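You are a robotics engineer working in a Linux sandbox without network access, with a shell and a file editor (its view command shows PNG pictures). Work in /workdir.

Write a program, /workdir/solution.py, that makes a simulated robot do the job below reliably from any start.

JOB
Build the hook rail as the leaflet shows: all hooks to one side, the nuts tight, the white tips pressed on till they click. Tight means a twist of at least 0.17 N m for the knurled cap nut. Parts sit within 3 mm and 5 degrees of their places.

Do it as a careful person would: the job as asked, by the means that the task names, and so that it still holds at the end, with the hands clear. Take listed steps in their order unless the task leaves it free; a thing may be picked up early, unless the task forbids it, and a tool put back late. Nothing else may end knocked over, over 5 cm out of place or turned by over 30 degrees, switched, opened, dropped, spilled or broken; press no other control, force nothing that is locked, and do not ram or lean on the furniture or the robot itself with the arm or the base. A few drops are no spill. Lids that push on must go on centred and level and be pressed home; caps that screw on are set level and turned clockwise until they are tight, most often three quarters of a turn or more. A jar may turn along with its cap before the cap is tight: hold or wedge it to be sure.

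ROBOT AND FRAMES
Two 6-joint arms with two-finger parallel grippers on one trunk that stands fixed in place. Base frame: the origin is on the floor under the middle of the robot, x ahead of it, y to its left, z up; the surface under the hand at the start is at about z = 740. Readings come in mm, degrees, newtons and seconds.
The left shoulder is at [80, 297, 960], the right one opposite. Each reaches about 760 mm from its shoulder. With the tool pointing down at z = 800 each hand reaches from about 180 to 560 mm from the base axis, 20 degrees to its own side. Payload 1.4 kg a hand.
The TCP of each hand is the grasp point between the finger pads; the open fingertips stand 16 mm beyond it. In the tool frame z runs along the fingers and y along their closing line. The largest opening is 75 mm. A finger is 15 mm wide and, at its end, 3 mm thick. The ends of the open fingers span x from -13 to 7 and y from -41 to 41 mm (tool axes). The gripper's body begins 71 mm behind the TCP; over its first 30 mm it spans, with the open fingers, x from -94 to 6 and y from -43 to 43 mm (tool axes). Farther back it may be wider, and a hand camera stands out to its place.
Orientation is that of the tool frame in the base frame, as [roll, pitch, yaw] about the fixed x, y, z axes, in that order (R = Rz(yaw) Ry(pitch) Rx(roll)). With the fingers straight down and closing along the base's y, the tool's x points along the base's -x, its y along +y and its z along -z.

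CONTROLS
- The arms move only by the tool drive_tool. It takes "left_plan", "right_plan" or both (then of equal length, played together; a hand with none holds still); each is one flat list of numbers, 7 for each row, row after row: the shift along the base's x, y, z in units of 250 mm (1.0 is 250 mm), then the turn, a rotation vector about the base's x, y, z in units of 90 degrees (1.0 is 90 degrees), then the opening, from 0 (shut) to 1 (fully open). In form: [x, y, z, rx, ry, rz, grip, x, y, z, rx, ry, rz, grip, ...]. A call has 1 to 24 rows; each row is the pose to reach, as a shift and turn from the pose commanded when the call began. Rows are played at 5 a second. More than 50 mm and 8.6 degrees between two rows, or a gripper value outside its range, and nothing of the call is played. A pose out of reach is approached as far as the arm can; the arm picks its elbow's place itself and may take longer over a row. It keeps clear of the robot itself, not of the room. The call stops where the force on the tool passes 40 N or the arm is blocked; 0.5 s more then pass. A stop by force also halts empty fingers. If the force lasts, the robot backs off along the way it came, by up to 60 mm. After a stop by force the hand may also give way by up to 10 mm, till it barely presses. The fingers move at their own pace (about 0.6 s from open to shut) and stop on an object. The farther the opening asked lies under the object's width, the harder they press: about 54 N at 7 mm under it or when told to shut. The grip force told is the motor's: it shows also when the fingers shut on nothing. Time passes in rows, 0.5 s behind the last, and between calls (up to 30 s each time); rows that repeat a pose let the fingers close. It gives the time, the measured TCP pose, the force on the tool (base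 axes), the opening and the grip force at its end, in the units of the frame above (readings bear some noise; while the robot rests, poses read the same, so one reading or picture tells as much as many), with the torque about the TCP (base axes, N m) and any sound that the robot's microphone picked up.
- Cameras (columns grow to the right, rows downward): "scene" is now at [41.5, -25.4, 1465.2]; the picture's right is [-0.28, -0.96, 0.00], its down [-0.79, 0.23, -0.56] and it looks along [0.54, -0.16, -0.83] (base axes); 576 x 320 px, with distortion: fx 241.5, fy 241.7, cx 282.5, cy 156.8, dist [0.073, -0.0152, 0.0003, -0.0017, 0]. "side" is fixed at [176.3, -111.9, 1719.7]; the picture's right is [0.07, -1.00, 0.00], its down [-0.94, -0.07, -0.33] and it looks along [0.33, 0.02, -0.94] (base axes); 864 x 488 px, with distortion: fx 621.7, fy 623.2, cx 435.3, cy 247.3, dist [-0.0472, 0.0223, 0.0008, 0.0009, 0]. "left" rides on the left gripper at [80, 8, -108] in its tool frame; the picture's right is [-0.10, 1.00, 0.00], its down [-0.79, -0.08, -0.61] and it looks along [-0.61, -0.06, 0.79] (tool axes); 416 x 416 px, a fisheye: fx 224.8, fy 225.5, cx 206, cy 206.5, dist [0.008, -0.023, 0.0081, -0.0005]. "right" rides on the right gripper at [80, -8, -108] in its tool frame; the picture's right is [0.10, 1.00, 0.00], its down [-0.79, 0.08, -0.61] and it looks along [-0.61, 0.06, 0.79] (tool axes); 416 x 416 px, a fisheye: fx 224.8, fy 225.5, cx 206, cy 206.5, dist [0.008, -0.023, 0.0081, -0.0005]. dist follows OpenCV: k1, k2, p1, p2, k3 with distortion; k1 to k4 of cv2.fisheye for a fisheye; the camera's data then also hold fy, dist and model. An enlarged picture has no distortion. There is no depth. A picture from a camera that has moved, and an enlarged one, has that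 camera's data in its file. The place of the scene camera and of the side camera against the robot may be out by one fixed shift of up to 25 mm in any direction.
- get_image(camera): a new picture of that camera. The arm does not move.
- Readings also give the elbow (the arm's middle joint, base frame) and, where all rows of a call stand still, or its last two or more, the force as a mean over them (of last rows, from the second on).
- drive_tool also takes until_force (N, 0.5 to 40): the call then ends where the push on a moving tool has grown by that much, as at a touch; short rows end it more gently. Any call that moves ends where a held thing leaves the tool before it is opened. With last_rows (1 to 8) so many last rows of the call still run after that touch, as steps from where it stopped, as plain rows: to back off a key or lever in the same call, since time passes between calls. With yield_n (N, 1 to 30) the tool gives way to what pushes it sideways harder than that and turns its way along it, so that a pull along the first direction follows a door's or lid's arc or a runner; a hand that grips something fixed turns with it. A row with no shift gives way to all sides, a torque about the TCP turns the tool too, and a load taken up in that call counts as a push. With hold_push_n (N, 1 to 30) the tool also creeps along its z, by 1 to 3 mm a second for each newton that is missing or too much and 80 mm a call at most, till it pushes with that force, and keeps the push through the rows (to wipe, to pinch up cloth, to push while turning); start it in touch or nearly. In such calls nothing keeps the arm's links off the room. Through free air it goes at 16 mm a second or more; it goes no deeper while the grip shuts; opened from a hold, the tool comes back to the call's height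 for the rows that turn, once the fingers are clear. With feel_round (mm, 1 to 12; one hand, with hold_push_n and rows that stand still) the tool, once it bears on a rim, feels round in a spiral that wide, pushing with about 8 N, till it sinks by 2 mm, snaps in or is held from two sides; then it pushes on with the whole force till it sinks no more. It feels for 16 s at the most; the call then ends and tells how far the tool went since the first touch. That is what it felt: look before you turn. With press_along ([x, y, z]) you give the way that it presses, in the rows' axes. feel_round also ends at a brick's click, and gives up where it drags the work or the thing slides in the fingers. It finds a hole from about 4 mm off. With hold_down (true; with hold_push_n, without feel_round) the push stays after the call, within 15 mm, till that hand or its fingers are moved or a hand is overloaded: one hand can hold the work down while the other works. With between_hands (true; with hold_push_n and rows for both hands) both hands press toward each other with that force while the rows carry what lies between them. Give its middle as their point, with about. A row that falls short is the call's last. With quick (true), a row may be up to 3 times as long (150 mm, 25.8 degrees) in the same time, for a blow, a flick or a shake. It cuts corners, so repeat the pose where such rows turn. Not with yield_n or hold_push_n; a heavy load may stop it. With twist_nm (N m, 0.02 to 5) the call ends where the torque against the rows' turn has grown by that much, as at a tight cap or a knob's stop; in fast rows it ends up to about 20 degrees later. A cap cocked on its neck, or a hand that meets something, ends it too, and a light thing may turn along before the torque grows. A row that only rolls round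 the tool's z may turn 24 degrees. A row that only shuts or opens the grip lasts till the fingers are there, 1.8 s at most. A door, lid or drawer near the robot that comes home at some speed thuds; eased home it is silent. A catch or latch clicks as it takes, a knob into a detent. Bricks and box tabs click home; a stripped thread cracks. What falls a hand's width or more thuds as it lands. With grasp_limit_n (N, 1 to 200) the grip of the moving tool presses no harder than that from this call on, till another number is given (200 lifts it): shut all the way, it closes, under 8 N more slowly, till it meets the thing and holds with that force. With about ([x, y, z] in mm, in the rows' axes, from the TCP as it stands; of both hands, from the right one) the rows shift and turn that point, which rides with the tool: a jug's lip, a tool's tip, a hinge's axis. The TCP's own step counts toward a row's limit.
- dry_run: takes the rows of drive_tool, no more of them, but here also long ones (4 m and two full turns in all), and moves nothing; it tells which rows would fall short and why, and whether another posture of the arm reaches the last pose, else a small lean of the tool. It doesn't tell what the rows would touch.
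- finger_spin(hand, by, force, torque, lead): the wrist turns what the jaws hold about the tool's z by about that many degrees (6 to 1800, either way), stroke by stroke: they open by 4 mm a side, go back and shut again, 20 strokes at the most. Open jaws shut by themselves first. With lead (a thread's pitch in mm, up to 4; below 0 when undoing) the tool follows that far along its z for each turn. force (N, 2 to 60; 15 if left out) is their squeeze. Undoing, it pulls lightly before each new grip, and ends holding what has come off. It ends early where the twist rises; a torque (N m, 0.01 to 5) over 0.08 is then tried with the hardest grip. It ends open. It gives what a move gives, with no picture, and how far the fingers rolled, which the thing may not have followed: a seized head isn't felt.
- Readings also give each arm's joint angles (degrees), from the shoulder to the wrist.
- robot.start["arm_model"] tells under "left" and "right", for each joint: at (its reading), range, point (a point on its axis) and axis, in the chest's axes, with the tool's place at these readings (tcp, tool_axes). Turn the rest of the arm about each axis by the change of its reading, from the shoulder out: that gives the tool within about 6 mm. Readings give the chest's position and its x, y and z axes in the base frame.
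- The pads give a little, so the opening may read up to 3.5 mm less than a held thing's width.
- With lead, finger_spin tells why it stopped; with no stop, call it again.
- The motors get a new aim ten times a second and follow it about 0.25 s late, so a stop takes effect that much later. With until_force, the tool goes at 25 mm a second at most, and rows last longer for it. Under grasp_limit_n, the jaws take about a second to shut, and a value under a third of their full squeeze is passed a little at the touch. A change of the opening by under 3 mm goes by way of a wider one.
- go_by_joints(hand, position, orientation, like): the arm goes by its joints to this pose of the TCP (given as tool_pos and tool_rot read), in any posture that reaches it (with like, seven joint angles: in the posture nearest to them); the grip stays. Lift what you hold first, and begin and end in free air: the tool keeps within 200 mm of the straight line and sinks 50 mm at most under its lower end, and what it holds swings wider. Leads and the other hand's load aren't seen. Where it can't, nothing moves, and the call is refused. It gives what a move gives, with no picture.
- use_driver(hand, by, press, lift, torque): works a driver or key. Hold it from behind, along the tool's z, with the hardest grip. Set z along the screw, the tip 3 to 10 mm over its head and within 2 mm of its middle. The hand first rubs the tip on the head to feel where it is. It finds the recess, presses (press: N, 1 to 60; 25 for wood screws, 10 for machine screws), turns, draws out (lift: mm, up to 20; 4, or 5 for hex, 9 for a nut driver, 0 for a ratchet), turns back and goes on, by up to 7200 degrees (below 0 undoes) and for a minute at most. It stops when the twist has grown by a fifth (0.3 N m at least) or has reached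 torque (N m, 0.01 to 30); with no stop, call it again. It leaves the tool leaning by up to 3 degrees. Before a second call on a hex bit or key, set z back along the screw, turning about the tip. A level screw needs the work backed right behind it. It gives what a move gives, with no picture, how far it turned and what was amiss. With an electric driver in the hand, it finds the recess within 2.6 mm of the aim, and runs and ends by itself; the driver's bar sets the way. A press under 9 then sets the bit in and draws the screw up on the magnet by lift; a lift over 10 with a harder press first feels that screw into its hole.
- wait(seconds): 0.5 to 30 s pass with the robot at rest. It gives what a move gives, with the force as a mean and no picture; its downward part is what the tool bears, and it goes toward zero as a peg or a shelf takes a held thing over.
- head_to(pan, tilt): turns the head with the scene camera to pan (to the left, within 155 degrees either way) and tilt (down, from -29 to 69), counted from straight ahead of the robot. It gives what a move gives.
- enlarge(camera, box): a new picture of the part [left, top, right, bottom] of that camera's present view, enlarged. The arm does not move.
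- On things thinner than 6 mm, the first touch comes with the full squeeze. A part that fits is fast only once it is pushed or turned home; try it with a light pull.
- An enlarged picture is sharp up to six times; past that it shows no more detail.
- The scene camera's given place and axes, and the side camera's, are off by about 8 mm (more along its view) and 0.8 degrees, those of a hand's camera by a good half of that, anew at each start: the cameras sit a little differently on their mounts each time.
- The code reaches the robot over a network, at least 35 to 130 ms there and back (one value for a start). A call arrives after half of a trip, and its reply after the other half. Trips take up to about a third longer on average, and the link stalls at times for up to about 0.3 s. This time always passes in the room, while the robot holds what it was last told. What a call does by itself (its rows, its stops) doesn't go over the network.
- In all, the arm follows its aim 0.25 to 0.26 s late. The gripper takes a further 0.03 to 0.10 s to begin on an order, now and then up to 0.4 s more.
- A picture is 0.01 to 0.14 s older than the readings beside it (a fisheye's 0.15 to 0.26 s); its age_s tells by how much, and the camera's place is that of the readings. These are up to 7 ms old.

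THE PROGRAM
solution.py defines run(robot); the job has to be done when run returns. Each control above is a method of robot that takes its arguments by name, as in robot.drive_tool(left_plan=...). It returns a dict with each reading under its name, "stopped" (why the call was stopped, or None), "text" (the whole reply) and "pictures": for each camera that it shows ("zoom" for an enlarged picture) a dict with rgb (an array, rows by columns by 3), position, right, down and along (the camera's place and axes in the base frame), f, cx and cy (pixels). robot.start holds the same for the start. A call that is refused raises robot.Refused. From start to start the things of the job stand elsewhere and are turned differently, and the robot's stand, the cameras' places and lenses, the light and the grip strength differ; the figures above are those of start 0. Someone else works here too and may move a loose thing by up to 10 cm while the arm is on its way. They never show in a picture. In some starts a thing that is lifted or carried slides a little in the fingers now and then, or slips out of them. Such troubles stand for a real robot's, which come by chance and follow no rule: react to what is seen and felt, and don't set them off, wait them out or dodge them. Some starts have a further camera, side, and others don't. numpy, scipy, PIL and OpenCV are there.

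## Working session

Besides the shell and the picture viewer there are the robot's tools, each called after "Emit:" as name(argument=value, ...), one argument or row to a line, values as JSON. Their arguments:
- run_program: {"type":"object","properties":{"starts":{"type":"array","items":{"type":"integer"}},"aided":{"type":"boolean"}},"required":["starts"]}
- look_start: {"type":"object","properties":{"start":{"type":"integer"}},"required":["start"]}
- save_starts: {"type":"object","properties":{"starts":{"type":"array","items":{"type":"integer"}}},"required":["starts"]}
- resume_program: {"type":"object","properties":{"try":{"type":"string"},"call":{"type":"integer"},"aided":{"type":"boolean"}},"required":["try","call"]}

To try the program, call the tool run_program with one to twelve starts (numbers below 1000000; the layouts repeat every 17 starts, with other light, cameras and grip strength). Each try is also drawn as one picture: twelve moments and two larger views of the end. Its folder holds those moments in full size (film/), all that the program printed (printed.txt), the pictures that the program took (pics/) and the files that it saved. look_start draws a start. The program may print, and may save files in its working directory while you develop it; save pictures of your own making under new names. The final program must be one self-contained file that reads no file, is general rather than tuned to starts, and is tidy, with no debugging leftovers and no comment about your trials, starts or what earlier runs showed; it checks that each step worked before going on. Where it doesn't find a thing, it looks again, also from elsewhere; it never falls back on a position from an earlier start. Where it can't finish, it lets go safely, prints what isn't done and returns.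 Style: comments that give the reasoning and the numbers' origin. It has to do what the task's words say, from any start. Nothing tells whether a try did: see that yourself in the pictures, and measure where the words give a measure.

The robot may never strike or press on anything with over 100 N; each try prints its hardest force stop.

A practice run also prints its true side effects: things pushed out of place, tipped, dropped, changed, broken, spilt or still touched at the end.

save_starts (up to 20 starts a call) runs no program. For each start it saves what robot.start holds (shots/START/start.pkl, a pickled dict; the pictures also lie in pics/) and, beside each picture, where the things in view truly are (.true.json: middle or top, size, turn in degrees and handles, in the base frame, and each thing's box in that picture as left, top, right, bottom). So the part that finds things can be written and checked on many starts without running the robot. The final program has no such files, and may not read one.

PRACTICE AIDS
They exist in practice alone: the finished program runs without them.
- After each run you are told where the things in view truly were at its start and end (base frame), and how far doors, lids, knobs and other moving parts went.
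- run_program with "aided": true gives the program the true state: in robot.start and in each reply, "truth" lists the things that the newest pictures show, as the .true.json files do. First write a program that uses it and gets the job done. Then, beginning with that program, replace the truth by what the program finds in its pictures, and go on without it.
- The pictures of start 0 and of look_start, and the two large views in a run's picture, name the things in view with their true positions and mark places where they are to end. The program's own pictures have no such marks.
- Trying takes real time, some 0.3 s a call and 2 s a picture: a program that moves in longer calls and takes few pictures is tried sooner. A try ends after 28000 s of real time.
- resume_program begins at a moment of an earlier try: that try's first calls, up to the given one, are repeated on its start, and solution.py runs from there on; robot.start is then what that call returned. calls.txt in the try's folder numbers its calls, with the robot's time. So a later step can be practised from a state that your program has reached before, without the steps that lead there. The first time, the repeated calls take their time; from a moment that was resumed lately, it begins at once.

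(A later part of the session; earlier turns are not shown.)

```bash
cd /workdir && cat src/65_hands.py
```

```text
# ---------------------------------------------------------------- taking up and setting down

TRAIL = 1.3                  # how far over its aim a hand ends that comes down
# The least share of a part's outline that shows when it is there. Edges drown in
# chrome's reflections, and most in those of an upturned hook's saddle.
LEAST_MATCH = {"spacer": 0.4, "tip": 0.55, "upturned hook": 0.2}


def holding(load, place):
    """The hand's pose that brings its load to this place."""
    axes = place.axes @ load.axes.T
    return place.pos - axes @ load.pos, axes


class Hands(Eyes):
    """Takes parts up, and moves them to where the hand that fits them can use them."""

    def grasp(self, arm, grip, part, known):
        """Shut the fingers on the part, which is on the lists as `known`."""
        # Two looks from 45 mm apart tell how far away it is.
        pos, axes = drawn_back(grip.on(part), HOVER)
        sides = [(pos + mm * unit(axes[:, 1] * [1, 1, 0]), axes) for mm in (45, -45, 30, -30, 0)]
        first = next((pose for pose in sides if arm.slack(*pose) > 3 and arm.clearance(
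            [pose, ((pos + pose[0]) / 2, axes)], grip.opening, self.things()) > 10), sides[-1])
        self.travel(arm, first, opening=grip.opening)
        fits, height = [], part.pos[2]
        for reach, play, turns in ((18, 3, 10), (5, 2, 2)):
            if fits:
                arm.move(*drawn_back(grip.on(part), HOVER))
            arm.settle(*(drawn_back(grip.on(part), 24) if fits else first))
            fits.append(self.sight_part(arm, part, reach, [play, play, 1.5, 0, 0], turns, but=known))
            log("look", part.kind, fits[-1].pos - part.pos, wrap(fits[-1].yaw - part.yaw), fits[-1].match)
            if fits[-1].match < LEAST_MATCH.get(part.kind, 0.3):
                raise Gone("a %s is not where it was" % part.kind)
            part = fits[-1] if part.sort == "bar" else crossing(fits, height)
        pos, axes = grip.on(part)
        above = pos + 12 * UP, axes
        if arm.play(arm.line(*above, 6.0) + arm.line(pos - TRAIL * UP, axes, 4.0, above), until_force=12):
            log("met", arm.pose[0] - pos, arm.force)
            if arm.pose[0][2] > pos[2] + 3.5:
                raise Setback("the fingers met something beside a %s" % part.kind)
            arm.move(arm.goal[0] + 2.5 * UP)
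        arm.grip(0)
        log("shut", arm.width, arm.force, arm.pose[0] - pos)
        if abs(arm.width + PAD_GIVE - grip.width) > 2.6:
            raise Setback("the fingers missed a %s" % part.kind)
        load = part.seen_from(*arm.pose)
        load.pos[1] -= load.world(grip.pinch)[1]             # the pads centre it between them
        arm.load, arm.hold, arm.source = load.at(load.pos, grip.axes.T), grip, part

    def take(self, arm, grip, part, known):
        """Pick up the part. If that goes wrong, both it and the grip stay in doubt."""
        self.loose.remove(known)
        self.doubtful.append(known)
        self.failures.append((grip, part.pos))
        self.grasp(arm, grip, part, known)
        self.doubtful.remove(known)
        pos, axes = grip.on(arm.source)
        above = pos + 12 * UP, axes
        arm.play(arm.line(*above, 5.0) + arm.line(*drawn_back((pos, axes), HOVER), 15.0, above))
        self.check_load(arm)
        self.failures.pop()

    def check_load(self, arm):
        """Look how the load lies in the hand now; it may have slid."""
        load = arm.load
        found = self.sight_part(arm, load.carried_by(*arm.pose), 6, [1, 1, 1, 2, 2], 16, level=False)
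        new = found.seen_from(*found.view.tool)
        log("held", arm.width, new.pos - load.pos, to_rotvec(new.axes @ load.axes.T), found.match)
        if found.match < min(LEAST_MATCH.get(load.kind, 0.3), 0.3):
            raise Setback("a %s does not lie in the hand as it should" % load.kind)
        arm.load = new
        return found

    def release(self, arm, opening):
        arm.load = None
        arm.grip(opening)
        pos, axes = arm.goal
        arm.play(arm.line(pos + 22 * UP, step=8.0) + [drawn_back((pos, axes), HOVER)])

    def set_down(self, arm, spot):
        """Put the load on the table. One that leans there is left to tip over onto its foot."""
        self.travel(arm, drawn_back(holding(arm.load, spot), HOVER))
        self.check_load(arm)
        pos, axes = holding(arm.load, spot)
        arm.move(pos + 8 * UP, axes, step=15.0)
        touched = arm.lower(18)
        part = arm.load.carried_by(*arm.pose)
        log("set down", bool(touched), part.pos - spot.pos)
        if spot.axes[2, 2] > 0.99 and abs(part.pos[2] - spot.pos[2]) < 6 and touched and part.sort != "bar":
            self.loose.append(part.at(np.r_[part.pos[:2], spot.pos[2]], turn(2, part.yaw)))
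        else:
            self.doubtful.append(part)
        self.release(arm, arm.hold.opening)

    def put_back(self, arm):
        """Free the load from whatever it is on, and leave it where it was taken from."""
        for angle in (1.5, -1.5, 0):
            pos, axes = arm.goal
            height = TABLE + STUD_TOP + 35 - arm.load.carried_by(*arm.pose).skin[:, 2].min()
            if height < 0 or not arm.move(pos + height * UP, step=5.0, until_force=15):
                pos, axes = holding(arm.load, arm.source)
                if arm.slack(pos, axes) < 2:     # it has turned in the fingers
                    pos, axes = arm.hold.on(arm.source)
                self.travel(arm, drawn_back((pos, axes), HOVER))
                arm.move(pos + 25 * UP, axes)
                arm.lower(35)
                break
            arm.move(arm.goal[0] - 2 * UP, turn(2, angle) @ axes)
        self.doubtful.append(arm.load.carried_by(*arm.pose))
        self.release(arm, arm.hold.opening)

    def relay(self, part, fitter):
        """An arm, a grip and the part's poses before and after, to move it to a good place
        for the hand that fits it, and to tip it up if it has fallen; None if there is no way."""
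        arms = sorted((self.right, self.left), key=lambda arm: norm(part.pos - arm.base) + 100 * (arm is not fitter))
        ways = [turning_over(part.kind)] if part.kind in RESTS else []
        ways += [(None, grips(part.kind, most, any_way=True)) for most in (40, 60)]
        for lean, choices in ways[:1 if part.sort == "bar" else None]:
            spots = self.rest_spots(part) if part.sort == "bar" else self.free_spots(part, fitter, lean)
            for arm in arms:
                plan = self.transfer(arm, part, spots, choices)
                if plan:
                    return arm, *plan
        return None

    def fitters(self, place):
        """The arms that can bring a part to this place on the rail, each with its grips, the best first.
        The right hand has the finer calibration; beyond 535 mm it has to lean over by more than 20 degrees."""
        arms = sorted((self.right, self.left),
                      key=lambda arm: max(norm((place.pos - arm.base)[:2]), 515) + 20 * (arm is self.left))
        for most, arm in itertools.product((30, 44), arms):
            choices = grips(place.kind, most)
            if any(self.best_place(arm, grip, [(0, place)], None)[1] for grip in choices):
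                yield arm, choices

    def next_move(self, place):
        """The part to move next for this place on the rail, the arm, the grip, and the part's
        poses before and after. If no part can go there at once, one is brought nearer or
        stood up, or else a neighbour is cleared out of its way. None if no grip serves."""
        parts = [part for part in self.loose if part.sort == place.kind]
        neighbours = [other for other in self.loose
                      if other not in parts and min(part.gap(other.pos) for part in parts) < 50]
        for self.margin, movable in [(margin, parts) for margin in MARGINS] + [(MARGINS[1], neighbours)]:
            for fitter, choices in self.fitters(place):
                parts.sort(key=lambda part: (part.kind in RESTS, norm(part.pos - fitter.base)))
                for part in parts:
                    plan = part.kind == place.kind and self.transfer(fitter, part, [(0, place)], choices)
                    if plan:
                        return part, fitter, *plan
                for part in movable:
                    plan = part.kind != "bar" and self.relay(part, fitter)
                    if plan:
                        return part, *plan
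        return None

    def shove(self, parts):
        """Slide one of these parts into the open with the back of the shut fingers."""
        ways = ((part, arm, self.shoving(arm, part)) for part in parts for arm in (self.right, self.left) if part.sort != "bar")
        part, arm, plan = next((way for way in ways if way[2]), (parts[0], None, None))
        self.loose.remove(part)
        self.doubtful.append(part)
        if not plan:
            raise Setback("no hand can get at a %s" % part.kind)
        (pos, axes), end, shift = plan
        log("== shove", part.kind, arm.side, part.pos, shift, axes[:, 2], arm.reply["time_s"])
        hover = pos - 60 * axes[:, 2], axes
        self.travel(arm, hover, opening=0)
        arm.settle(*hover)
        found = self.sight_part(arm, part, 14, [3, 3, 1.5, 0, 0], 10, but=part)
        log("look", part.kind, found.pos - part.pos, found.match)
        if found.match < LEAST_MATCH.get(part.kind, 0.3):
            raise Gone("a %s is not where it was" % part.kind)
        offset = (found.pos - part.pos) * [1, 1, 0]
        if arm.move(pos + offset, step=5.0, until_force=8):
            offset[2] += 2.5                                 # it has met the table
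        log("behind", arm.pose[0] - pos, arm.force)
        self.doubtful[-1] = found.at(found.pos + shift)
        arm.move(end[0] + offset, end[1], step=5.0, until_force=12)
        log("shoved", arm.pose[0] - end[0], arm.force)
        pos, axes = arm.goal[0] - 4 * unit(shift), arm.goal[1]
        arm.play([(pos, axes)] + arm.line(pos - 60 * axes[:, 2], axes, 15.0, (pos, axes)))

    def clear_board(self):
        """A hand gets at parts by the robot's board only if it leans far out over the plate.
        So they are moved into the open while the plate is still bare."""
        for point in BY_BOARD:
            if len(self.known_parts()) < sum(map(self.wanted, ("bar", "spacer", "hook", "nut", "tip"))):
                self.scan(*point)
        board, self.margin = BODY.at(self.right.base - self.right.told_base), MARGINS[0]
        for _ in range(4):
            parts = [part for part in self.known_parts() if board.gap(part.skin * [1, 1, 0] + 850 * UP).min() < HOVER]
            if not parts:
                return
            move = self.relay(parts[0], self.right)
            if move:
                arm, grip, start, end = move
                log("== clear", parts[0].kind, grip.tilt, start.yaw, arm.side, parts[0].pos, end.pos, arm.reply["time_s"])
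                self.take(arm, grip, start, parts[0])
                self.set_down(arm, end)
            else:
                self.shove(parts)

    def fetch(self, seat):
        """Get a part for this seat into a hand. Gives the arm, and the pose that the part is to have on the rail."""
        for _ in range(6):
            self.take_stock(seat.kind)
            move = self.next_move(self.on_plate(seat))
            if not move:
                self.shove([part for part in self.loose if part.sort == seat.kind])
                continue
            part, arm, grip, start, end = move
            final = norm(end.pos - self.on_plate(seat).pos) < 1
            log("== fetch" if final else "== relay", part.kind, grip.tilt, grip.turned, grip.roll, grip.hold, arm.side, self.margin, part.pos, end.pos, end.yaw, arm.reply["time_s"])
            self.take(arm, grip, start, part)
            if final:
                return arm, end
            self.set_down(arm, end)
        raise Setback("no %s comes to stand where a hand can take it to the rail" % seat.kind)
```

```bash
cd /workdir && cat src/70_build.py src/80_run.py
```

```text
# ---------------------------------------------------------------- building the rail

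# The leaflet's steps after the plate, and how high over the table each part's foot ends up.
SEAT_HEIGHTS = dict(spacer=8.0, bar=24.0, hook=26.0, nut=42.0, tip=56.0)
# How far each slides down its stud or prong before it has to be turned or pressed, if at all.
SLIDES = dict(spacer=48.0, bar=32.0, hook=26.0, nut=6.5, tip=4.5)
# Where to try next if it doesn't slip on, along and across the line of sight. The chamfers
# catch from about 1.2 mm, and along that line the camera errs most.
PECKS = [(0, 0), (1.5, 0), (-1.5, 0), (0, 1.5), (0, -1.5), (3, 0), (-3, 0), (1.7, 1.7), (-1.7, -1.7), (1.7, -1.7), (-1.7, 1.7)]
PITCH, NUT_TRAVEL = 1.25, 7.5    # of the M8 studs, and from the thread's start down to the hook
NUT_TURN = NUT_TRAVEL / PITCH * 360
SNUG, TIGHT = 0.20, 0.24     # N m; the job asks for 0.17, and the pads slip at about 0.3
TURNING_OPENING = 38.0
ATTEMPTS = 8


def seats(kind):
    """Where the parts of a kind belong, in the plate's frame. The prongs point to the robot."""
    lift = UP * SEAT_HEIGHTS[kind]
    if kind == "bar":
        return [Thing(kind, lift)]
    return [Thing(kind, place + lift - PRONG * (kind == "tip"), turn(2, 180)) for place in STUD_PLACES]


def sunk(turned):
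    """How far down a nut is after that many degrees."""
    return min(turned, NUT_TURN) / 360 * PITCH


class Job(Hands):
    hand = None              # the arm that fits the present part
    turned = None            # how far the newest nut has been turned, as long as it is not tight

    # -- onto its stud or prong

    def find_pin(self, kind, top):
        """Where the hand's camera sees the top of the stud or prong that is expected
        at `top`; for the bar, the middle between the studs' tops. Gives the rail's yaw too."""
        arm, spot, spread = self.hand, UP * STUD_TOP, [2, 2, 1.5, 0.1, 0.1]
        cover = [arm.load.carried_by(*arm.pose)]
        if kind == "bar":
            # The inner stud on the camera's side gives the place, and the plate's long edge the yaw.
            place = min(STUD_PLACES[1:3], key=lambda place: norm(self.plate.world(place) - arm.lens.pos))
            stud = self.look(arm, Thing("stud", top - spot + self.plate.axes @ place), 13, spread + [0], cover=cover)
            slab = Thing("plate", stud.pos - self.plate.axes @ place, self.plate.axes, SHAPES["plate"][:1])
            view = arm.close_view(stud.pos, 45)
            slab = best_fit(view, slab, 3, [2, 0, 0, 0, 0, 1.5], (-2, -1, 0, 1, 2), cover + self.fitted + [arm.fingers_in(view)])
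            log("  slab", slab.pos - stud.pos + self.plate.axes @ place, slab.yaw - self.plate.yaw, slab.match)
            show(view, [slab], "slab", cover)
            found = self.plate.at(stud.pos - slab.axes @ place, slab.axes)
            found.match = stud.match
        elif kind in ("nut", "tip"):
            # Among so much chrome a short pin is easily mistaken, so its hook is found first.
            hook = min((part for part in self.fitted if part.kind == "hook"), key=lambda part: norm(part.pos - top))
            spot = UP * (STUD_TOP - SEAT_HEIGHTS["hook"]) if kind == "nut" else PRONG + UP * PRONG_TOP
            pin = Lathe([(4, HUB_TOP), (4, spot[2] - 1.6), (2.9, spot[2])]) if kind == "nut" else HOOK_ARM[0]
            solids = hook.solids + ([pin] if kind == "nut" else cap_nut(UP * HUB_TOP))
            view = arm.close_view(hook.skin if kind == "tip" else [top, top - 30 * UP], 17 if kind == "tip" else 26)
            cover.append(arm.fingers_in(view))
            whole = best_fit(view, Thing("hook", hook.pos, hook.axes, solids), 13, spread + [2], (-2, 0, 2), cover)
            found = best_fit(view, Thing("pin", whole.pos, whole.axes, [pin]), 1.5, [1, 1, 1, 0, 0, 0], cover=cover)
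            log("  hook", whole.pos - hook.pos, whole.match, found.pos - whole.pos)
            show(view, [whole, found], "pin", cover)
        else:
            found = self.look(arm, Thing("stud", top - spot, self.plate.axes), 13, spread + [0], cover=cover)
        log("pin", found.world(spot) - top, found.match)
        if found.match < 0.3:
            raise Setback("the place for a %s is not in sight" % kind)
        self.track_plate(top, found.world(spot))
        return found.world(spot), found.yaw

    def track_plate(self, expected, seen):
        """The plate slides easily. Share a miss at one point out between a shift (3 mm are
        likely) and a turn (1.5 degrees), allowing 1.5 mm for the sighting itself."""
        rates = np.c_[np.eye(2), np.radians(np.cross(UP, expected - self.plate.pos))[:2]]
        likely = np.diag([3.0, 3.0, 1.5]) ** 2
        change = likely @ rates.T @ np.linalg.solve(rates @ likely @ rates.T + 1.5 ** 2 * np.eye(2), (seen - expected)[:2])
        self.move_plate(self.plate.at(self.plate.pos + change * [1, 1, 0], turn(2, change[2]) @ self.plate.axes))

    def line_up(self, seat, place):
        """Find out how the load lies to its stud or prong. Gives the hand's pose at which
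        the load's hole is right on the top of it."""
        arm, kind = self.hand, seat.kind
        mouth = UP * 4 * (kind == "hook")          # a hook's lips hang 4 mm under its saddle
        top = self.plate.world(seat.pos * [1, 1, 0] + UP * (SEAT_HEIGHTS["hook"] + PRONG_TOP if kind == "tip" else STUD_TOP))
        meeting = lambda: holding(arm.load, place.at(top - mouth))
        pos, axes = meeting()
        across = unit(axes[:, 1] * [1, 1, 0])
        across *= np.sign(across @ (arm.base - pos))
        if kind in ROUND:
            # The pin has to show under the near side of the load.
            to_camera = pos + 18 * UP + axes @ arm.mount[0] - top
            hidden = HOLDS[kind][0] / 2 + 7 - 18 * norm(to_camera[:2]) / to_camera[2]
            hover = pos + 18 * UP - max(hidden, 0) * unit(to_camera * [1, 1, 0]), axes
        else:
            # Bar and hook hide the stud, so they look from beside it.
            hover = pos + 18 * UP + across * (40 if kind == "bar" else 34), axes
        self.travel(arm, hover)
        arm.settle(*hover)
        seen = self.check_load(arm)
        top, yaw = self.find_pin(kind, top)
        if kind == "bar":
            place = place.at(place.pos, turn(2, yaw))
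        else:
            if kind == "hook":
                place = self.on_plate(seat)
            # One picture leaves open how far away the load is. Resting its rim on the
            # top tells its height, and with that its place along the line of sight.
            pos, axes = meeting()
            arm.move(pos + across * (5.5 if kind == "tip" else 7) + 8 * UP, axes, step=15.0)
            for _ in range(3):
                if not arm.lower(16):
                    raise Setback("a %s met nothing where its place was seen" % kind)
                rise = top[2] - arm.load.carried_by(*arm.pose).world(mouth)[2]
                log("touch", rise, arm.force)
                if rise > -3.5:          # no picture errs by more; then the joints' friction has passed for a touch
                    break
            arm.load = raised(seen, rise).seen_from(*seen.view.tool)
            arm.move(arm.goal[0] + 6 * UP)
        return meeting()

    def slip_on(self, kind, meeting):
        """Lower the load as far as it slides. Rubbing about for the hole would only drag
        the plate along, so after a miss the hand lifts and tries beside."""
        arm, (pos, axes) = self.hand, meeting
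        along, across = flat(heading(axes[:, 0]) + 180), unit(axes[:, 1] * [1, 1, 0])
        depth = lambda: pos[2] - arm.pose[0][2]
        # Depths read up to 4 mm short after a long slide, 2 mm after a short one. A hook on its lips is 4 mm high.
        enough = SLIDES[kind] - dict(spacer=6.0, bar=4.5).get(kind, 2.5)
        # The bar has to meet four studs at once, and its ends may hang some mm low.
        rise, swings = (9, (0, 0.6, -0.6)) if kind == "bar" else (5, (0,))
        for swing, (ahead, aside) in itertools.product(swings, PECKS):
            over, axes = pos + ahead * along + aside * across + rise * UP, turn(2, swing) @ meeting[1]
            arm.settle(over, axes)
            arm.lower(rise + SLIDES[kind] + 6, 6)
            log("peck", ahead, aside, "depth", depth(), (arm.pose[0] - pos)[:2], arm.force)
            if depth() > min(5, enough):
                break
            arm.move(arm.goal[0] * [1, 1, 0] + UP * over[2])
        else:
            raise Setback("a %s would not go on" % kind)
        # A hole that leans on its stud catches at the ledge under the thread, and a hook's
        # lips on the bar's edges. A shake frees it.
        rock = dict(hook=2.8, bar=0.4).get(kind, 0)
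        for attempt in range(9):
            if depth() > enough:
                return
            here = arm.goal[0] + 2 * UP
            arm.play([(here + flat(120.0 * k + 90 * attempt) * 2.5 * 0.8 ** k, turn(2, 2 * (-0.7) ** k) @ axes) for k in range(7)]
                     + [(here + flat(100.0 * attempt) * 0.8 * (attempt > 0), turn(2, rock * (0, 1, -1)[attempt % 3]) @ axes)])
            arm.lower(SLIDES[kind] - depth() + 4, 9)
            log("shake", depth(), (arm.pose[0] - pos)[:2], arm.force)
        if depth() < enough:
            raise Setback("a %s sticks on its way down" % kind)

    # -- nuts and tips

    def spanner(self, nut):
        """The grip, and the first and last yaw, for long clockwise strokes round this nut.
        A far one needs a tilted hand; the roll joint allows 102 degrees to either side."""
        arm, best = self.hand, (None, 0, 0)
        yaws = heading(nut.pos - arm.base) + np.linspace(102, -102, 25)
        things = self.things()
        for grip in [Grip("nut", tilt) for tilt in range(0, 45, 5)]:
            poses = [grip.on(nut.at(nut.pos - NUT_TRAVEL * UP, turn(2, yaw))) for yaw in yaws]
            first = None
            for yaw, pose in zip(yaws, poses):
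                if arm.slack(pose[0] + 10 * UP, pose[1]) > 4 and arm.clearance([pose], TURNING_OPENING, things) > 2:
                    first = yaw if first is None else first
                    if first - yaw > best[1] - best[2] + 10 * (grip is not best[0]):
                        best = grip, first, yaw
                else:
                    first = None
            if best[1] - best[2] > 190:
                break
        return best

    def regrip(self):
        """Take hold of the nut that a setback has left on its stud."""
        seated = self.fitted[-1]
        nut = seated.at(seated.pos + UP * (NUT_TRAVEL - sunk(self.turned)))
        plan = self.transfer(self.hand, nut, [(0, nut)], grips("nut", 44))
        if not plan:
            raise Setback("there is no room to turn a nut")
        try:
            self.grasp(self.hand, *plan[:2], seated)
        except Gone:
            self.fitted, self.turned = self.fitted[:-1], None
            raise

    def screw(self):
        """Turn the nut that the hand holds on its stud until it is tight."""
        arm, self.turned = self.hand, self.turned or 0.0
        nut = Thing("nut", arm.load.carried_by(*arm.goal).pos + sunk(self.turned) * UP)
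        arm.load, tilt, stops = None, arm.hold.tilt, 0
        grip, first, last = self.spanner(nut)
        if first - last < 30:
            raise Setback("there is no room to turn a nut")
        log("spanner", grip.tilt, first - last)
        yaw = lambda: (first + last) / 2 + wrap(heading(arm.pose[1][:, 1]) - 90 - (first + last) / 2)
        at = lambda yaw, down, tilt=grip.tilt: Grip("nut", tilt).on(nut.at(nut.pos - down * UP, turn(2, yaw)))
        for _ in range(int((NUT_TURN + 500) / (first - last)) + 6):
            start = (first + last) / 2 + 10 if stops % 2 else first
            arm.grip(TURNING_OPENING)
            count = int(max(abs(start - yaw()) / 22, abs(grip.tilt - tilt) / 8)) + 2
            back = [at(y, sunk(self.turned), t) for y, t in np.linspace((yaw(), tilt), (start, grip.tilt), count)[1:]]
            if min(arm.slack(*pose) for pose in back) < 2 or arm.clearance(back, TURNING_OPENING, self.things()) < 0.5:
                # The first grip may lie outside the strokes' range; then the way leads over the nut.
                log("over the nut")
                self.release(arm, TURNING_OPENING)
                self.travel(arm, drawn_back(back[-1], HOVER))
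                arm.settle(*drawn_back(back[-1], 24))
                stopped = arm.move(*back[-1], step=4.0, until_force=12)
            else:
                stopped = arm.play(back + back[-1:], quick=True)
            if stopped:
                raise Setback("the hand was stopped beside a nut")
            arm.grip(0)
            tilt = grip.tilt
            if abs(arm.width + PAD_GIVE - grip.width) > 3.2:
                raise Setback("the fingers missed a nut")
            if stops % 2:
                # A slow pull with a fresh grip proves it. Leaning on it keeps the plate from turning too.
                why = arm.play([at(start - a, sunk(self.turned) + 2.5) for a in np.arange(0, 23, 2.0)], twist_nm=TIGHT)
            else:
                quick = self.turned + start - last < NUT_TURN - 250
                angles = np.linspace(0, start - last, int((start - last - 1) / (17 if quick else 8.5)) + 2)[1:]
                why = arm.play([at(start - a, sunk(self.turned + a)) for a in angles], twist_nm=SNUG, quick=bool(quick))
            self.turned += start - yaw()
            log("stroke", round(self.turned), arm.width, arm.force, arm.moment[2], arm.pose[0][2] - at(0, sunk(self.turned))[0][2], why and why[14:60])
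            resisted = bool(why and "torque" in why)
            if resisted and stops % 2 and self.turned > NUT_TURN - 400:
                self.turned = None
                return
            stops += resisted or stops % 2
        raise Setback("a nut does not get tight as it should")

    def press(self, meeting):
        """Push the tip home. It snaps at about 9 N, 9 mm down, and at 14 N the rail would
        begin to tip over its front edge; hence the small steps."""
        arm = self.hand
        depth = lambda: meeting[0][2] - arm.pose[0][2]
        for _ in range(12):
            arm.move(arm.goal[0] - 1.5 * UP)
            log("press", depth(), arm.pose[0][2] - arm.goal[0][2], arm.force, arm.clicked)
            if arm.force[2] > (8 if arm.clicked else 15) or arm.clicked and depth() > 12:
                break
        arm.move(arm.pose[0])
        if not arm.clicked:
            raise Setback("a tip does not click")

    # -- the whole job

    def fit(self, seat):
        kind = seat.kind
        if self.turned is None:
            self.hand, place = self.fetch(seat)
            meeting = self.line_up(seat, place)
            self.hand.clicked = False
            self.slip_on(kind, meeting)
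            if kind == "tip":
                self.press(meeting)
            self.fitted.append(self.on_plate(seat))
        else:
            self.regrip()
        if kind == "nut":
            self.screw()
        self.release(self.hand, self.hand.hold.opening)

    def clear_hands(self):
        for arm in (self.right, self.left):
            if arm.load:
                self.put_back(arm)
            elif arm.goal[0][2] < TABLE + 100:
                self.release(arm, max(arm.width + 14, arm.opening))

    def persist(self, step, *arguments):
        """Do the step. After a setback, get the hands clear, look at the table anew and try again."""
        self.failures, used = [], 0
        while True:
            try:
                if used:
                    self.clear_hands()
                    self.survey()
                return step(*arguments)
            except (Setback, self.robot.Refused) as trouble:
                log("SETBACK", trouble, self.right.reply["time_s"])
                used += getattr(trouble, "attempts", 1)
                if used >= ATTEMPTS:
                    raise

    def build(self):
        self.persist(lambda: self.plate or self.survey())
        self.persist(self.calibrate, self.right)
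        self.persist(self.calibrate, self.left)
        save_state(self, "cal")
        with contextlib.suppress(Setback):       # what is left there may yet be reached later
            self.persist(self.clear_board)
        self.persist(self.clear_hands)
        for kind in SEAT_HEIGHTS:
            for seat in seats(kind):
                self.persist(self.fit, seat)
            save_state(self, kind)

    def lacking(self):
        items = ["%d x %s" % (self.wanted(kind), kind) for kind in SEAT_HEIGHTS if self.wanted(kind)]
        return ", ".join(["the last nut's tightening"] * (self.turned is not None) + items)

    def withdraw(self):
        """Lay down what a hand still holds, and take the hands away from the work."""
        for step in (self.clear_hands, lambda: self.park(self.right), lambda: self.park(self.left)):
            with contextlib.suppress(Setback, self.robot.Refused):
                step()


def run(robot):
    job = Job(robot)
    try:
        job.build()
        print("The hook rail is built.")
    except (Setback, robot.Refused) as trouble:
        print("Not done, because %s. The rail still lacks: %s." % (trouble, job.lacking()))
    finally:
        job.withdraw()
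```

```bash
cd /workdir && cat src/30_survey.py src/25_fit.py src/20_view.py
```

```text
# ---------------------------------------------------------------- the survey

# The stretch of table that either arm can reach, in tiles that the head camera enlarges.
TILE_XS = ((120, 360), (340, 580), (560, 820))
TILE_YS = ((-700, -310), (-340, 50), (20, 410))
MAP_GRAIN = 0.7          # mm to a pixel of the map, about what the tiles resolve
BAR_LIES = TABLE + 14    # on its two blocks


def warmth(rgb):
    """Red over blue: 0.5 to 0.8 on the table's wood in any light, near 0 on the parts."""
    return np.log((rgb[..., 0] + 8.0) / (rgb[..., 2] + 8.0))


def patches(mask, least):
    """The mask's connected patches of at least that many square mm, as pixel lists."""
    count, labels, stats, _ = cv2.connectedComponentsWithStats(mask.astype(np.uint8))
    return [np.argwhere(labels[y:y + h, x:x + w] == i)[:, ::-1] + (x, y)
            for i, (x, y, w, h, area) in enumerate(stats) if i and area * MAP_GRAIN ** 2 >= least]


def extent(patch):
    """Its length and breadth in mm."""
    return 4 * MAP_GRAIN * np.linalg.svd(patch - patch.mean(0), compute_uv=False) / np.sqrt(len(patch))


def morph(mask, operation, size):
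    disc = cv2.getStructuringElement(cv2.MORPH_ELLIPSE, (int(size / MAP_GRAIN) | 1,) * 2)
    return cv2.morphologyEx(mask.astype(np.uint8), operation, disc) > 0


class Survey:
    """Pictures taken from one place, joined into a map that looks straight down
    on the table between two corners."""

    def __init__(self, tiles, low=(TILE_XS[0][0], TILE_YS[0][0]), high=(TILE_XS[-1][1], TILE_YS[-1][1])):
        eye = tiles[0].pos
        x, y = np.meshgrid(np.arange(high[0], low[0], -MAP_GRAIN), np.arange(high[1], low[1], -MAP_GRAIN), indexing="ij")
        ground = np.stack([x, y, np.full(x.shape, TABLE)], -1)
        rgb, best = np.zeros(ground.shape, np.float32), np.zeros(x.shape)
        for tile in tiles:
            px = tile.pixels(ground).astype(np.float32)
            inside = np.minimum(px, tile.size - 1 - px).min(-1) * tile.shows(px)
            # Each picture has an exposure of its own; its wood is brought to one level.
            wood = tile.rgb[warmth(tile.rgb) > 0.35]
            gain = 130 / np.median(wood[:, 1]) if len(wood) > 2000 else 1.0
            rgb[inside > best] = gain * cv2.remap(tile.rgb, px, None, cv2.INTER_LINEAR)[inside > best]
            best = np.maximum(best, inside)
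        self.view = View(dict(rgb=rgb, position=eye, right=[0, -1, 0], down=[-1, 0, 0], along=[0, 0, -1],
                              f=(eye[2] - TABLE) / MAP_GRAIN, cx=(high[1] - eye[1]) / MAP_GRAIN,
                              cy=(high[0] - eye[0]) / MAP_GRAIN))
        soft = cv2.GaussianBlur(rgb, (0, 0), 1.0)
        warm = warmth(soft)
        self.grey = warm < 0.6 * np.median(warm[warm > 0.35])
        # Brightness as a share of the wood's nearby, which evens out the shadows.
        around = lambda a: cv2.blur((a * ~self.grey).astype(np.float32), (120, 120)) + 1e-3 * a.mean()
        self.light = soft[..., 1] / (around(soft[..., 1]) / around(np.ones(x.shape)))

    def ground(self, px, height):
        """The points at this height that these pixels show."""
        offset = (np.asarray(px, float) - self.view.centre) / self.view.focal * (self.view.pos[2] - height)
        return np.concatenate([self.view.pos[:2] - offset[..., ::-1], 0 * offset[..., :1] + height], -1)

    def strip(self, kind, width, height):
        """The plate or the bar: a black strip, 340 mm long and about this wide."""
        for patch in patches(morph(self.grey & (self.light < 0.95), cv2.MORPH_OPEN, 7), 0.6 * 340 * width):
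            points = self.ground(patch, height + 4)
            _, _, (along, across, _) = np.linalg.svd(points - points.mean(0), full_matrices=False)
            sizes = np.sqrt(12) * (points @ np.c_[along, across]).std(0)
            if abs(sizes[0] - 340) < 30 and abs(sizes[1] - width) < 12:
                guess = Thing(kind, points.mean(0) - 4 * UP, turn(2, wrap(heading(across), 180)))
                view = self.view.crop(guess.world(STUD_PLACES), 100)
                # Its length tells how far away it is: the camera's height may be 30 mm off.
                px = self.view.pixels(guess.pos)
                trials = [search(view, guess.at(self.ground(px, height + rise)), 5, step=3)
                          for rise in range(-36, 37, 6)]
                return refine([view], max(trials, key=lambda trial: trial.match), [3, 3, 6, 0, 0, 1], step=2)
        return None

    def fallen_bar(self, near, things):
        """The bar within 170 mm of that place, leaning on these things in whatever way, or None."""
        view, fits = self.view.crop(near.skin, 260), []
        for roll in range(-45, 135, 15):
            guess = Thing("fallen bar", near.pos * [1, 1, 0] + (TABLE + 10) * UP, near.axes @ turn(1, roll))
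            fits += [refine([view], search(view, rough, 3, (-0.5, 0, 0.5), step=2), [3, 3, 5, 2, 8, 1], step=1.5)
                     for rough in candidates(view, guess, 170, range(-24, 25), 1.4, 4.0)]
        # The plate's edges alone match up to 0.7. The bar lies as low along the line of sight
        # as it can, and a roll that would leave it high in the air is the less likely.
        best, best_score = None, 0.7
        for fit in sorted(fits, key=lambda fit: -fit.match):
            for height in np.arange(TABLE - 3, TABLE + 60, 0.5):
                bar = fit.at(self.ground(self.view.pixels(fit.pos), height))
                rise = bar.skin[:, 2].min() - TABLE
                if fit.match - 0.005 * max(rise, 0) <= best_score:
                    break
                if rise > -0.3 and all(min(bar.gap(thing.skin).min(), thing.gap(bar.skin).min()) > -1.5 for thing in things):
                    best, best_score = bar, fit.match - 0.005 * max(rise, 0)
        log("fallen bar", best and best.pos, best and Rotation.from_matrix(best.axes).as_euler("ZXY", degrees=True), best_score)
        show(view, [best] if best else [], "fallen")
        return best

    def leaflet(self):
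        """The leaflet on its stand, from the straight foot of the large white patch."""
        for patch in patches(morph(self.grey & (self.light > 1.05), cv2.MORPH_OPEN, 10), 8000):
            lowest = np.zeros(self.view.size[0])
            np.maximum.at(lowest, patch[:, 0], patch[:, 1])
            foot = self.ground(np.c_[np.arange(len(lowest)), lowest][lowest > 20], TABLE)
            lines = [(angle, foot @ flat(angle)) for angle in np.arange(-25.0, 25.0, 0.5)]
            angle, ahead = max(lines, key=lambda line: (line[1] < line[1].min() + 5).sum())
            ends = (foot @ flat(angle + 90))[ahead < ahead.min() + 5]
            if np.ptp(ends) > 250 and ahead.min() > 400:
                # It is 425 mm wide and 270 mm high, and its top leans back by 150 mm.
                wedge = Hull([(x, y, z) for x, z in ((0, 0), (145, 270), (170, 270), (170, 0))
                              for y in (ends.min() - 3, ends.max() + 3)])
                return Thing("leaflet", flat(angle) * ahead.min() + UP * TABLE, turn(2, angle), [wedge])
        return None

    def specks(self):
        """What is neither wood nor wide. The parts are under 26 mm wide; the room's things are wider."""
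        wide = morph(morph(morph(self.grey, cv2.MORPH_CLOSE, 2), cv2.MORPH_OPEN, 27), cv2.MORPH_DILATE, 3)
        return self.grey & ~wide

    def overlay(self, mask, thing, reach, turns=(0,)):
        """The thing, shifted and turned so that it covers the most of this mask.
        Its `match` is the share of it that lies on the mask."""
        view = self.view.crop(thing.pos, int((reach + 70) / MAP_GRAIN))
        left, top = np.round(self.view.centre - view.centre).astype(int)
        half = int(reach / MAP_GRAIN)
        mask = np.pad(mask[top:top + view.size[1], left:left + view.size[0]], half).astype(np.float32)
        best = None
        for angle in turns:
            trial = thing.at(thing.pos, turn(2, angle) @ thing.axes)
            shape = silhouette(view, [trial]).astype(np.float32)
            # Blurred, it settles in the middle of a patch that is smaller than itself.
            shares = cv2.matchTemplate(mask, cv2.GaussianBlur(shape, (0, 0), 2), cv2.TM_CCORR) / max(shape.sum(), 1)
            _, share, _, where = cv2.minMaxLoc(shares)
            if best is None or share * shape.sum() > best[0]:
                best = share * shape.sum(), share, trial, np.array(where) - half
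        _, share, trial, shift = best
        found = trial.at(self.ground(self.view.pixels(trial.pos) + shift, trial.pos[2]))
        found.match = share
        return found

    def blobs(self, known):
        """The patches that may be parts, leaving out what these known things show."""
        left = morph(self.specks & ~silhouette(self.view, known, int(3 / MAP_GRAIN)), cv2.MORPH_OPEN, 2.5)
        return [patch for patch in patches(morph(left, cv2.MORPH_CLOSE, 4), 100)
                if extent(patch)[0] < 120 and extent(patch)[1] > 8]

    def part(self, patch):
        """The upright part that this patch is likeliest to be."""
        # What stands out from the wood is a part's top: black on a spacer, about as
        # bright as the wood on a chrome nut, and half as bright again on a tip.
        light = np.percentile(self.light[patch[:, 1], patch[:, 0]], 75)
        hook = extent(patch)[0] > 42 and len(patch) * MAP_GRAIN ** 2 > 500
        kinds = (["hook"] if hook else ["spacer"] if light < 0.55 else ["tip"] if light > 1.45
                 else ["nut"] if light < 1.1 else ["nut", "tip"])
        pos = self.ground(patch.mean(0), TABLE + 12) - 12 * UP
        view = self.view.crop(pos, 130 if hook else 60)
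        fits = [refine([view], search(view, Thing(kind, pos), 22 if hook else 8, range(0, 360, 5) if hook else (0,)),
                       [2, 2, 0, 0, 0, 4 * hook]) for kind in kinds]
        return max(fits, key=lambda fit: fit.match + (light - 1.3) * (fit.kind == "tip"))

    def recognise(self, patch, views, covers):
        """The part, in whatever rest, that this patch is, or None. The map is made from
        the first of these close pictures; `covers` lists what hides things in each."""
        mask = np.zeros(self.grey.shape, bool)
        mask[patch[:, 1], patch[:, 0]] = True
        best, best_score = None, 0
        # A lying part looks much alike from both ends, so each half of a turn gets a trial of its own.
        for kind, yaw in [(kind, yaw) for kind in PART_KINDS for yaw in (0, 180)[:1 if kind in ROUND else 2]]:
            guess = Thing(kind, self.ground(patch.mean(0), TABLE + 12) - 12 * UP, turn(2, yaw))
            if guess.sort == "hook":
                guess, reach, turns = self.overlay(mask, guess, 35, range(0, 180, 6)), 4, range(-6, 7, 2)
            else:
                reach, turns = max(extent(patch)[0] / 2 - 5, 9), (0,) if kind in ROUND else range(0, 180, 6)
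            spread = np.array([2, 2, 1.5, 0, 0, 4 * (kind not in ROUND)])
            fits = [best_fit(views[0], guess, reach, spread, turns, covers[0])]
            if fits[0].match < 0.15:
                continue
            fits.append(best_fit(views[1], fits[0], 3, spread / 2, cover=covers[1]))
            match = (fits[0].match + fits[1].match) / 2
            # Chrome is full of edges, on which a small outline matches by chance up to 0.65.
            # Below that it also has to account for the whole patch.
            explained = 1 if match > 0.68 else silhouette(self.view, fits[:1], 2)[mask].mean()
            # As a share of the wood's brightness, black reads about 0.3, chrome 0.8 and white 1.4.
            # Gloss and shade shift these, so a wrong brightness only counts against a kind.
            light = np.median(self.light[silhouette(self.view, fits[:1])])
            darkest, brightest = dict(spacer=(0, 0.45), tip=(1.1, 9)).get(guess.sort, (0.55, 1.15))
            score = match * explained * max(1 - max(darkest - light, light - brightest, 0), 0.3)
            score *= 0.8 if kind in ("upturned nut", "upturned tip") else 1
            log("    ", kind, match, explained, light)
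            if score > max(best_score, 0.23 if guess.sort == "hook" else 0.33):
                best, best_score = crossing(fits, TABLE), score
        return best

    def room(self):
        wood = ~morph(self.grey, cv2.MORPH_OPEN, 27) & self.view.rgb.any(-1)
        return cv2.distanceTransform(np.pad(wood, 1).astype(np.uint8), cv2.DIST_L2, 3)[1:-1, 1:-1] * MAP_GRAIN

    def bare(self, points):
        """For each point on the table, how many mm of bare wood lie all round it."""
        px = np.clip(np.round(self.view.pixels(points)).astype(int), 0, self.view.size - 1)
        return self.room[px[..., 1], px[..., 0]]

    def follow(self, plate, cover):
        """The plate, with these parts on it, near where it was."""
        view = self.view.crop(plate.skin, 220)
        guess = plate.at(plate.pos * [1, 1, 0] + TABLE * UP)
        fits = [refine([view], rough, [3, 3, 0, 0, 0, 1], 2, cover)
                for rough in [guess] + candidates(view, guess, 110, range(-12, 13, 2), 2.0, 4.0, cover)]
        return max(fits, key=lambda fit: fit.match)


# ---------------------------------------------------------------- fitting a shape to a picture

DIRECTIONS = 12          # edge directions told apart in the coarse search
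CLEAR_EDGE = 0.12        # a step of this share of the brightness counts as a full edge
DARK = 25.0              # added to the brightness, so that grain in black doesn't count


def outline(view, thing, step, cover):
    """The thing's edge points within the picture, their pixels and unit normals."""
    points, ways = thing.edges(view.pos, step, cover)
    px = view.pixels(points)
    along = unit(view.pixels(points + 0.05 * ways) - px)
    inside = view.shows(px, 3)
    return points[inside], px[inside], (along[:, ::-1] * [1, -1])[inside]


def silhouette(view, things, margin=0):
    """The pixels that these things cover, and that many round them."""
    mask = np.zeros(view.size[::-1], np.uint8)
    for thing in things:
        for solid in thing.solids:
            points = thing.world(solid.points)
            px = view.pixels(points[(points - view.pos) @ view.axes[:, 2] > 20])
            if len(px):
                cv2.fillConvexPoly(mask, cv2.convexHull(np.round(px).astype(np.int32)), 1)
    return cv2.dilate(mask, cv2.getStructuringElement(cv2.MORPH_ELLIPSE, (2 * margin + 1,) * 2)) > 0


def motion(view, thing, points):
    """Pixels that these points move for each mm of shift and degree of turn of the thing."""
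    moves = [np.broadcast_to(e, points.shape) for e in np.eye(3)]
    moves += [np.radians(np.cross(e, points - thing.pos)) for e in np.eye(3)]
    px = view.pixels(points)
    return np.stack([(view.pixels(points + 0.01 * m) - px) / 0.01 for m in moves], -1)


def edge_maps(view, shrink):
    """For each direction, how clearly an edge runs that way near each pixel (0 to 1)."""
    image = cv2.GaussianBlur(view.rgb.astype(np.float32), (0, 0), 0.4 + 0.6 * shrink)
    small = cv2.warpAffine(np.log(image + DARK), np.diag([1 / shrink] * 3)[:2], tuple((view.size / shrink).astype(int)))
    dy, dx = np.gradient(small, axis=(0, 1))
    xx, yy, xy = (dx * dx).mean(2), (dy * dy).mean(2), (dx * dy).mean(2)
    maps = []
    for a in np.arange(DIRECTIONS) * 2 * np.pi / DIRECTIONS:
        across = np.sqrt(np.maximum((xx - yy) * np.cos(a) + 2 * xy * np.sin(a), 0))
        maps.append(3 * across / (3 * across + CLEAR_EDGE))
    return np.array(maps, np.float32)


def candidates(view, thing, reach, turns=(0,), grain=0.7, step=1.5, cover=(), level=True):
    """Slide the outline over the picture, up to `reach` mm and at each of these turns, and
    give the three places where it meets the most edges. With `level` the thing keeps its height."""
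    middle = thing.edges(view.pos, 4 * step)[0].mean(0)
    rates = motion(view, thing, middle)[:, :3] * [1, 1, 0 if level else 1]
    scale = np.linalg.norm(rates, 2)
    shrink = max(1.0, grain * scale)
    half = int(np.ceil(reach * scale / shrink))
    maps = np.pad(edge_maps(view, shrink), ((0, 0), (half, half + 2), (half, half + 2)))
    grid = np.stack(np.meshgrid(*[np.arange(-half, half + 1)] * 2), -1) * shrink
    shifts = grid @ np.linalg.pinv(rates).T
    # Of two equal matches the nearer one is the likelier.
    favour = np.where(norm(shifts) <= reach, 1 - 0.1 * (norm(shifts) / reach) ** 2, 0)
    scores = np.zeros((len(turns),) + favour.shape, np.float32)
    for angle, total in zip(turns, scores):
        _, px, normals = outline(view, thing.at(thing.pos, turn(2, angle) @ thing.axes), step, cover)
        kinds = np.round(heading(normals) / 180 * DIRECTIONS).astype(int) % DIRECTIONS
        for kind, (x, y) in zip(kinds, np.round(px / shrink).astype(int)):
            total += maps[kind, y:y + 2 * half + 1, x:x + 2 * half + 1]
        total *= favour / max(len(px), 1)
    found = []
    while not found or len(found) < 3 and scores.max() > 0.75 * found[0].match:
        best = np.unravel_index(scores.argmax(), scores.shape)
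        shift = shifts[best[1:]] * (scores[best] > 0)
        found.append(thing.at(thing.pos + shift, turn(2, turns[best[0]]) @ thing.axes))
        found[-1].match = scores[best]
        scores[:, norm(shifts - shift) < 3 * grain] = 0
    return found


def search(*arguments, **options):
    return candidates(*arguments, **options)[0]


def find_edges(image, px, normals, reach):
    """Across each outline point, the offset in pixels of the best edge and its clearness."""
    offsets = np.arange(-np.ceil(reach) - 2, np.ceil(reach) + 2.1, 0.5)
    profile = 0
    for aside in (-2, 0, 2):
        at = px[:, None] + normals[:, None] * offsets[:, None] + aside * (normals[:, ::-1] * [1, -1])[:, None]
        profile += cv2.remap(image, at.astype(np.float32), None, cv2.INTER_LINEAR, borderMode=cv2.BORDER_REPLICATE) / 3
    steps = norm(profile[:, 4:] - profile[:, :-4]) / (norm(profile).mean(1, keepdims=True) + np.sqrt(3) * DARK)
    before, here, after = steps[:, :-2], steps[:, 1:-1], steps[:, 2:]
    clear = np.where((here >= before) & (here > after), 2 * here / (2 * here + CLEAR_EDGE), 0)
    exact = offsets[3:-3] + 0.25 * (before - after) / np.minimum(before - 2 * here + after, -1e-9)
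    pick = np.arange(len(px)), (clear * np.exp(-0.5 * (offsets[3:-3] / reach) ** 2 * 2)).argmax(1)
    return np.clip(exact[pick], -2 * reach, 2 * reach), clear[pick]


def refine(views, thing, spread, step=0.8, cover=(), prior=None):
    """Draw the outline onto the nearest edges. `spread` is how far the pose may differ
    from the prior one: three shifts and three turns. The result's `match` is the share
    of its outline that lies on a clear edge."""
    prior = prior or thing
    spread = np.array(spread, float) + 1e-4
    images = [cv2.GaussianBlur(view.rgb.astype(np.float32), (0, 0), 1.0) for view in views]
    for reach_mm, least in ((1.0, 3), (0.7, 2.5), (0.5, 2), (0.4, 1.5), (0.3, 1.5), (0.3, 1.5)):
        found = [np.zeros((0, 9))]
        for view, image in zip(views, images):
            points, px, normals = outline(view, thing, step, cover)
            if len(points):
                rates = np.einsum("ni,nij->nj", normals, motion(view, thing, points))
                reach = max(reach_mm * norm(rates[:, :3]).mean(), least)
                found.append(np.c_[(*find_edges(image, px, normals, reach), np.full(len(px), reach), rates)])
        found = np.concatenate(found)
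        if len(found) < 10:
            return thing.at(thing.pos)
        (offsets, clear, reach), rates = found[:, :3].T, found[:, 3:]
        drift = np.r_[thing.pos - prior.pos, to_rotvec(thing.axes @ prior.axes.T)]
        change = np.zeros(6)
        for _ in range(4):
            misses = (offsets - rates @ change) / reach
            # Neighbouring points err alike, so the outline counts as 50 readings to a pixel.
            weights = clear ** 2 / (1 + (2 * misses) ** 2) ** 2 * 50 / len(found)
            change = np.linalg.solve((rates.T * weights) @ rates + np.diag(spread ** -2.0),
                                     (rates.T * weights) @ offsets - drift / spread ** 2)
        thing = thing.at(thing.pos + change[:3], from_rotvec(change[3:]) @ thing.axes)
    thing.match = np.mean((clear > 0.35) & (np.abs(misses) < 0.7))
    return thing


def best_fit(view, thing, reach, spread, turns=(0,), cover=(), level=True):
    """The thing as this picture shows it, within `reach` mm of where it is expected."""
    fits = [refine([view], rough, spread, cover=cover, prior=rough if reach > 8 else thing)
            for rough in candidates(view, thing, reach, turns, grain=0.5, cover=cover, level=level)]
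    found = max(fits, key=lambda fit: fit.match)
    found.view = view
    return found


def sight_line(found):
    """From the camera to the middle of what it saw of a thing. A fit gets this
    direction right even where reflections make it miss the distance by 5 mm."""
    return unit(found.edges(found.view.pos, 3.0)[0].mean(0) - found.view.pos)


def raised(found, rise):
    """The pose that looks the same in its picture but lies that much higher."""
    ray = sight_line(found)
    return found.at(found.pos + ray * rise / ray[2])


def crossing(fits, height):
    """Where the lines of sight of several fits meet, at about this height. The doubts are
    0.4 mm across a line (gear play), 4 mm along it, and 1.5 mm in the height."""
    weight = np.outer(UP, UP) / 1.5 ** 2
    total = weight @ UP * height
    for found in fits:
        ray = sight_line(found)
        own = np.eye(3) / 0.4 ** 2 + np.outer(ray, ray) * (1 / 4 ** 2 - 1 / 0.4 ** 2)
        weight, total = weight + own, total + own @ found.pos
    return fits[-1].at(np.linalg.solve(weight, total))

# ---------------------------------------------------------------- pictures

class View:
    """A picture, its lens, and where its camera stood (axes: right, down, along)."""

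    def __init__(self, picture):
        self.rgb = np.asarray(picture["rgb"])
        self.size = np.array(self.rgb.shape[1::-1])
        u, _, vt = np.linalg.svd(np.array([picture["right"], picture["down"], picture["along"]]).T)
        self.axes, self.pos = u @ vt, np.array(picture["position"], float)
        self.focal = np.array([picture["f"], picture.get("fy", picture["f"])], float)
        self.centre = np.array([picture["cx"], picture["cy"]], float)
        self.dist = picture.get("dist")
        self.fisheye = picture.get("model") == "fisheye"
        self.joints = self.tool = None            # a hand's picture: see Arm.place

    def pixels(self, points):
        seen = (points - self.pos) @ self.axes
        if self.fisheye:
            side = np.maximum(norm(seen[..., :2]), 1e-9)
            a = np.arctan2(side, seen[..., 2])
            bent = a * (1 + sum(k * a ** (2 * i + 2) for i, k in enumerate(self.dist)))
            xy = seen[..., :2] * (bent / side)[..., None]
        else:
            xy = seen[..., :2] / np.maximum(seen[..., 2:], 1e-3)
            if self.dist is not None:
                r2 = np.minimum((xy ** 2).sum(-1, keepdims=True), 3.0)
                xy = xy * (1 + self.dist[0] * r2 + self.dist[1] * r2 ** 2)
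        return xy * self.focal + self.centre

    def shows(self, pixels, border=2):
        inside = ((pixels >= border) & (pixels <= self.size - 1 - border)).all(-1)
        if self.fisheye:                          # the corners lie outside the lens's circle
            inside &= norm(pixels - self.centre) < 0.56 * self.size[0]
        return inside

    def box(self, points, least):
        """The box for enlarge that holds these points, at least that wide."""
        px = self.pixels(points)
        shape = self.size / self.size[0]
        width = min(max(least, *((px.max(0) - px.min(0)) / shape)), self.size[0])
        half = width * shape / 2
        middle = np.clip((px.max(0) + px.min(0)) / 2, half, self.size - half)
        return [int(round(v)) for v in (*(middle - half), *(middle + half))]

    def crop(self, points, margin):
        """The part that shows these points and that many pixels around them."""
        px = self.pixels(np.atleast_2d(points))
        low = np.clip(px.min(0) - margin, 0, self.size - 8).astype(int)
        high = np.clip(px.max(0) + margin, low + 8, self.size).astype(int)
        part = copy.copy(self)
        part.rgb, part.size, part.centre = self.rgb[low[1]:high[1], low[0]:high[0]], high - low, self.centre - low
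        return part
```

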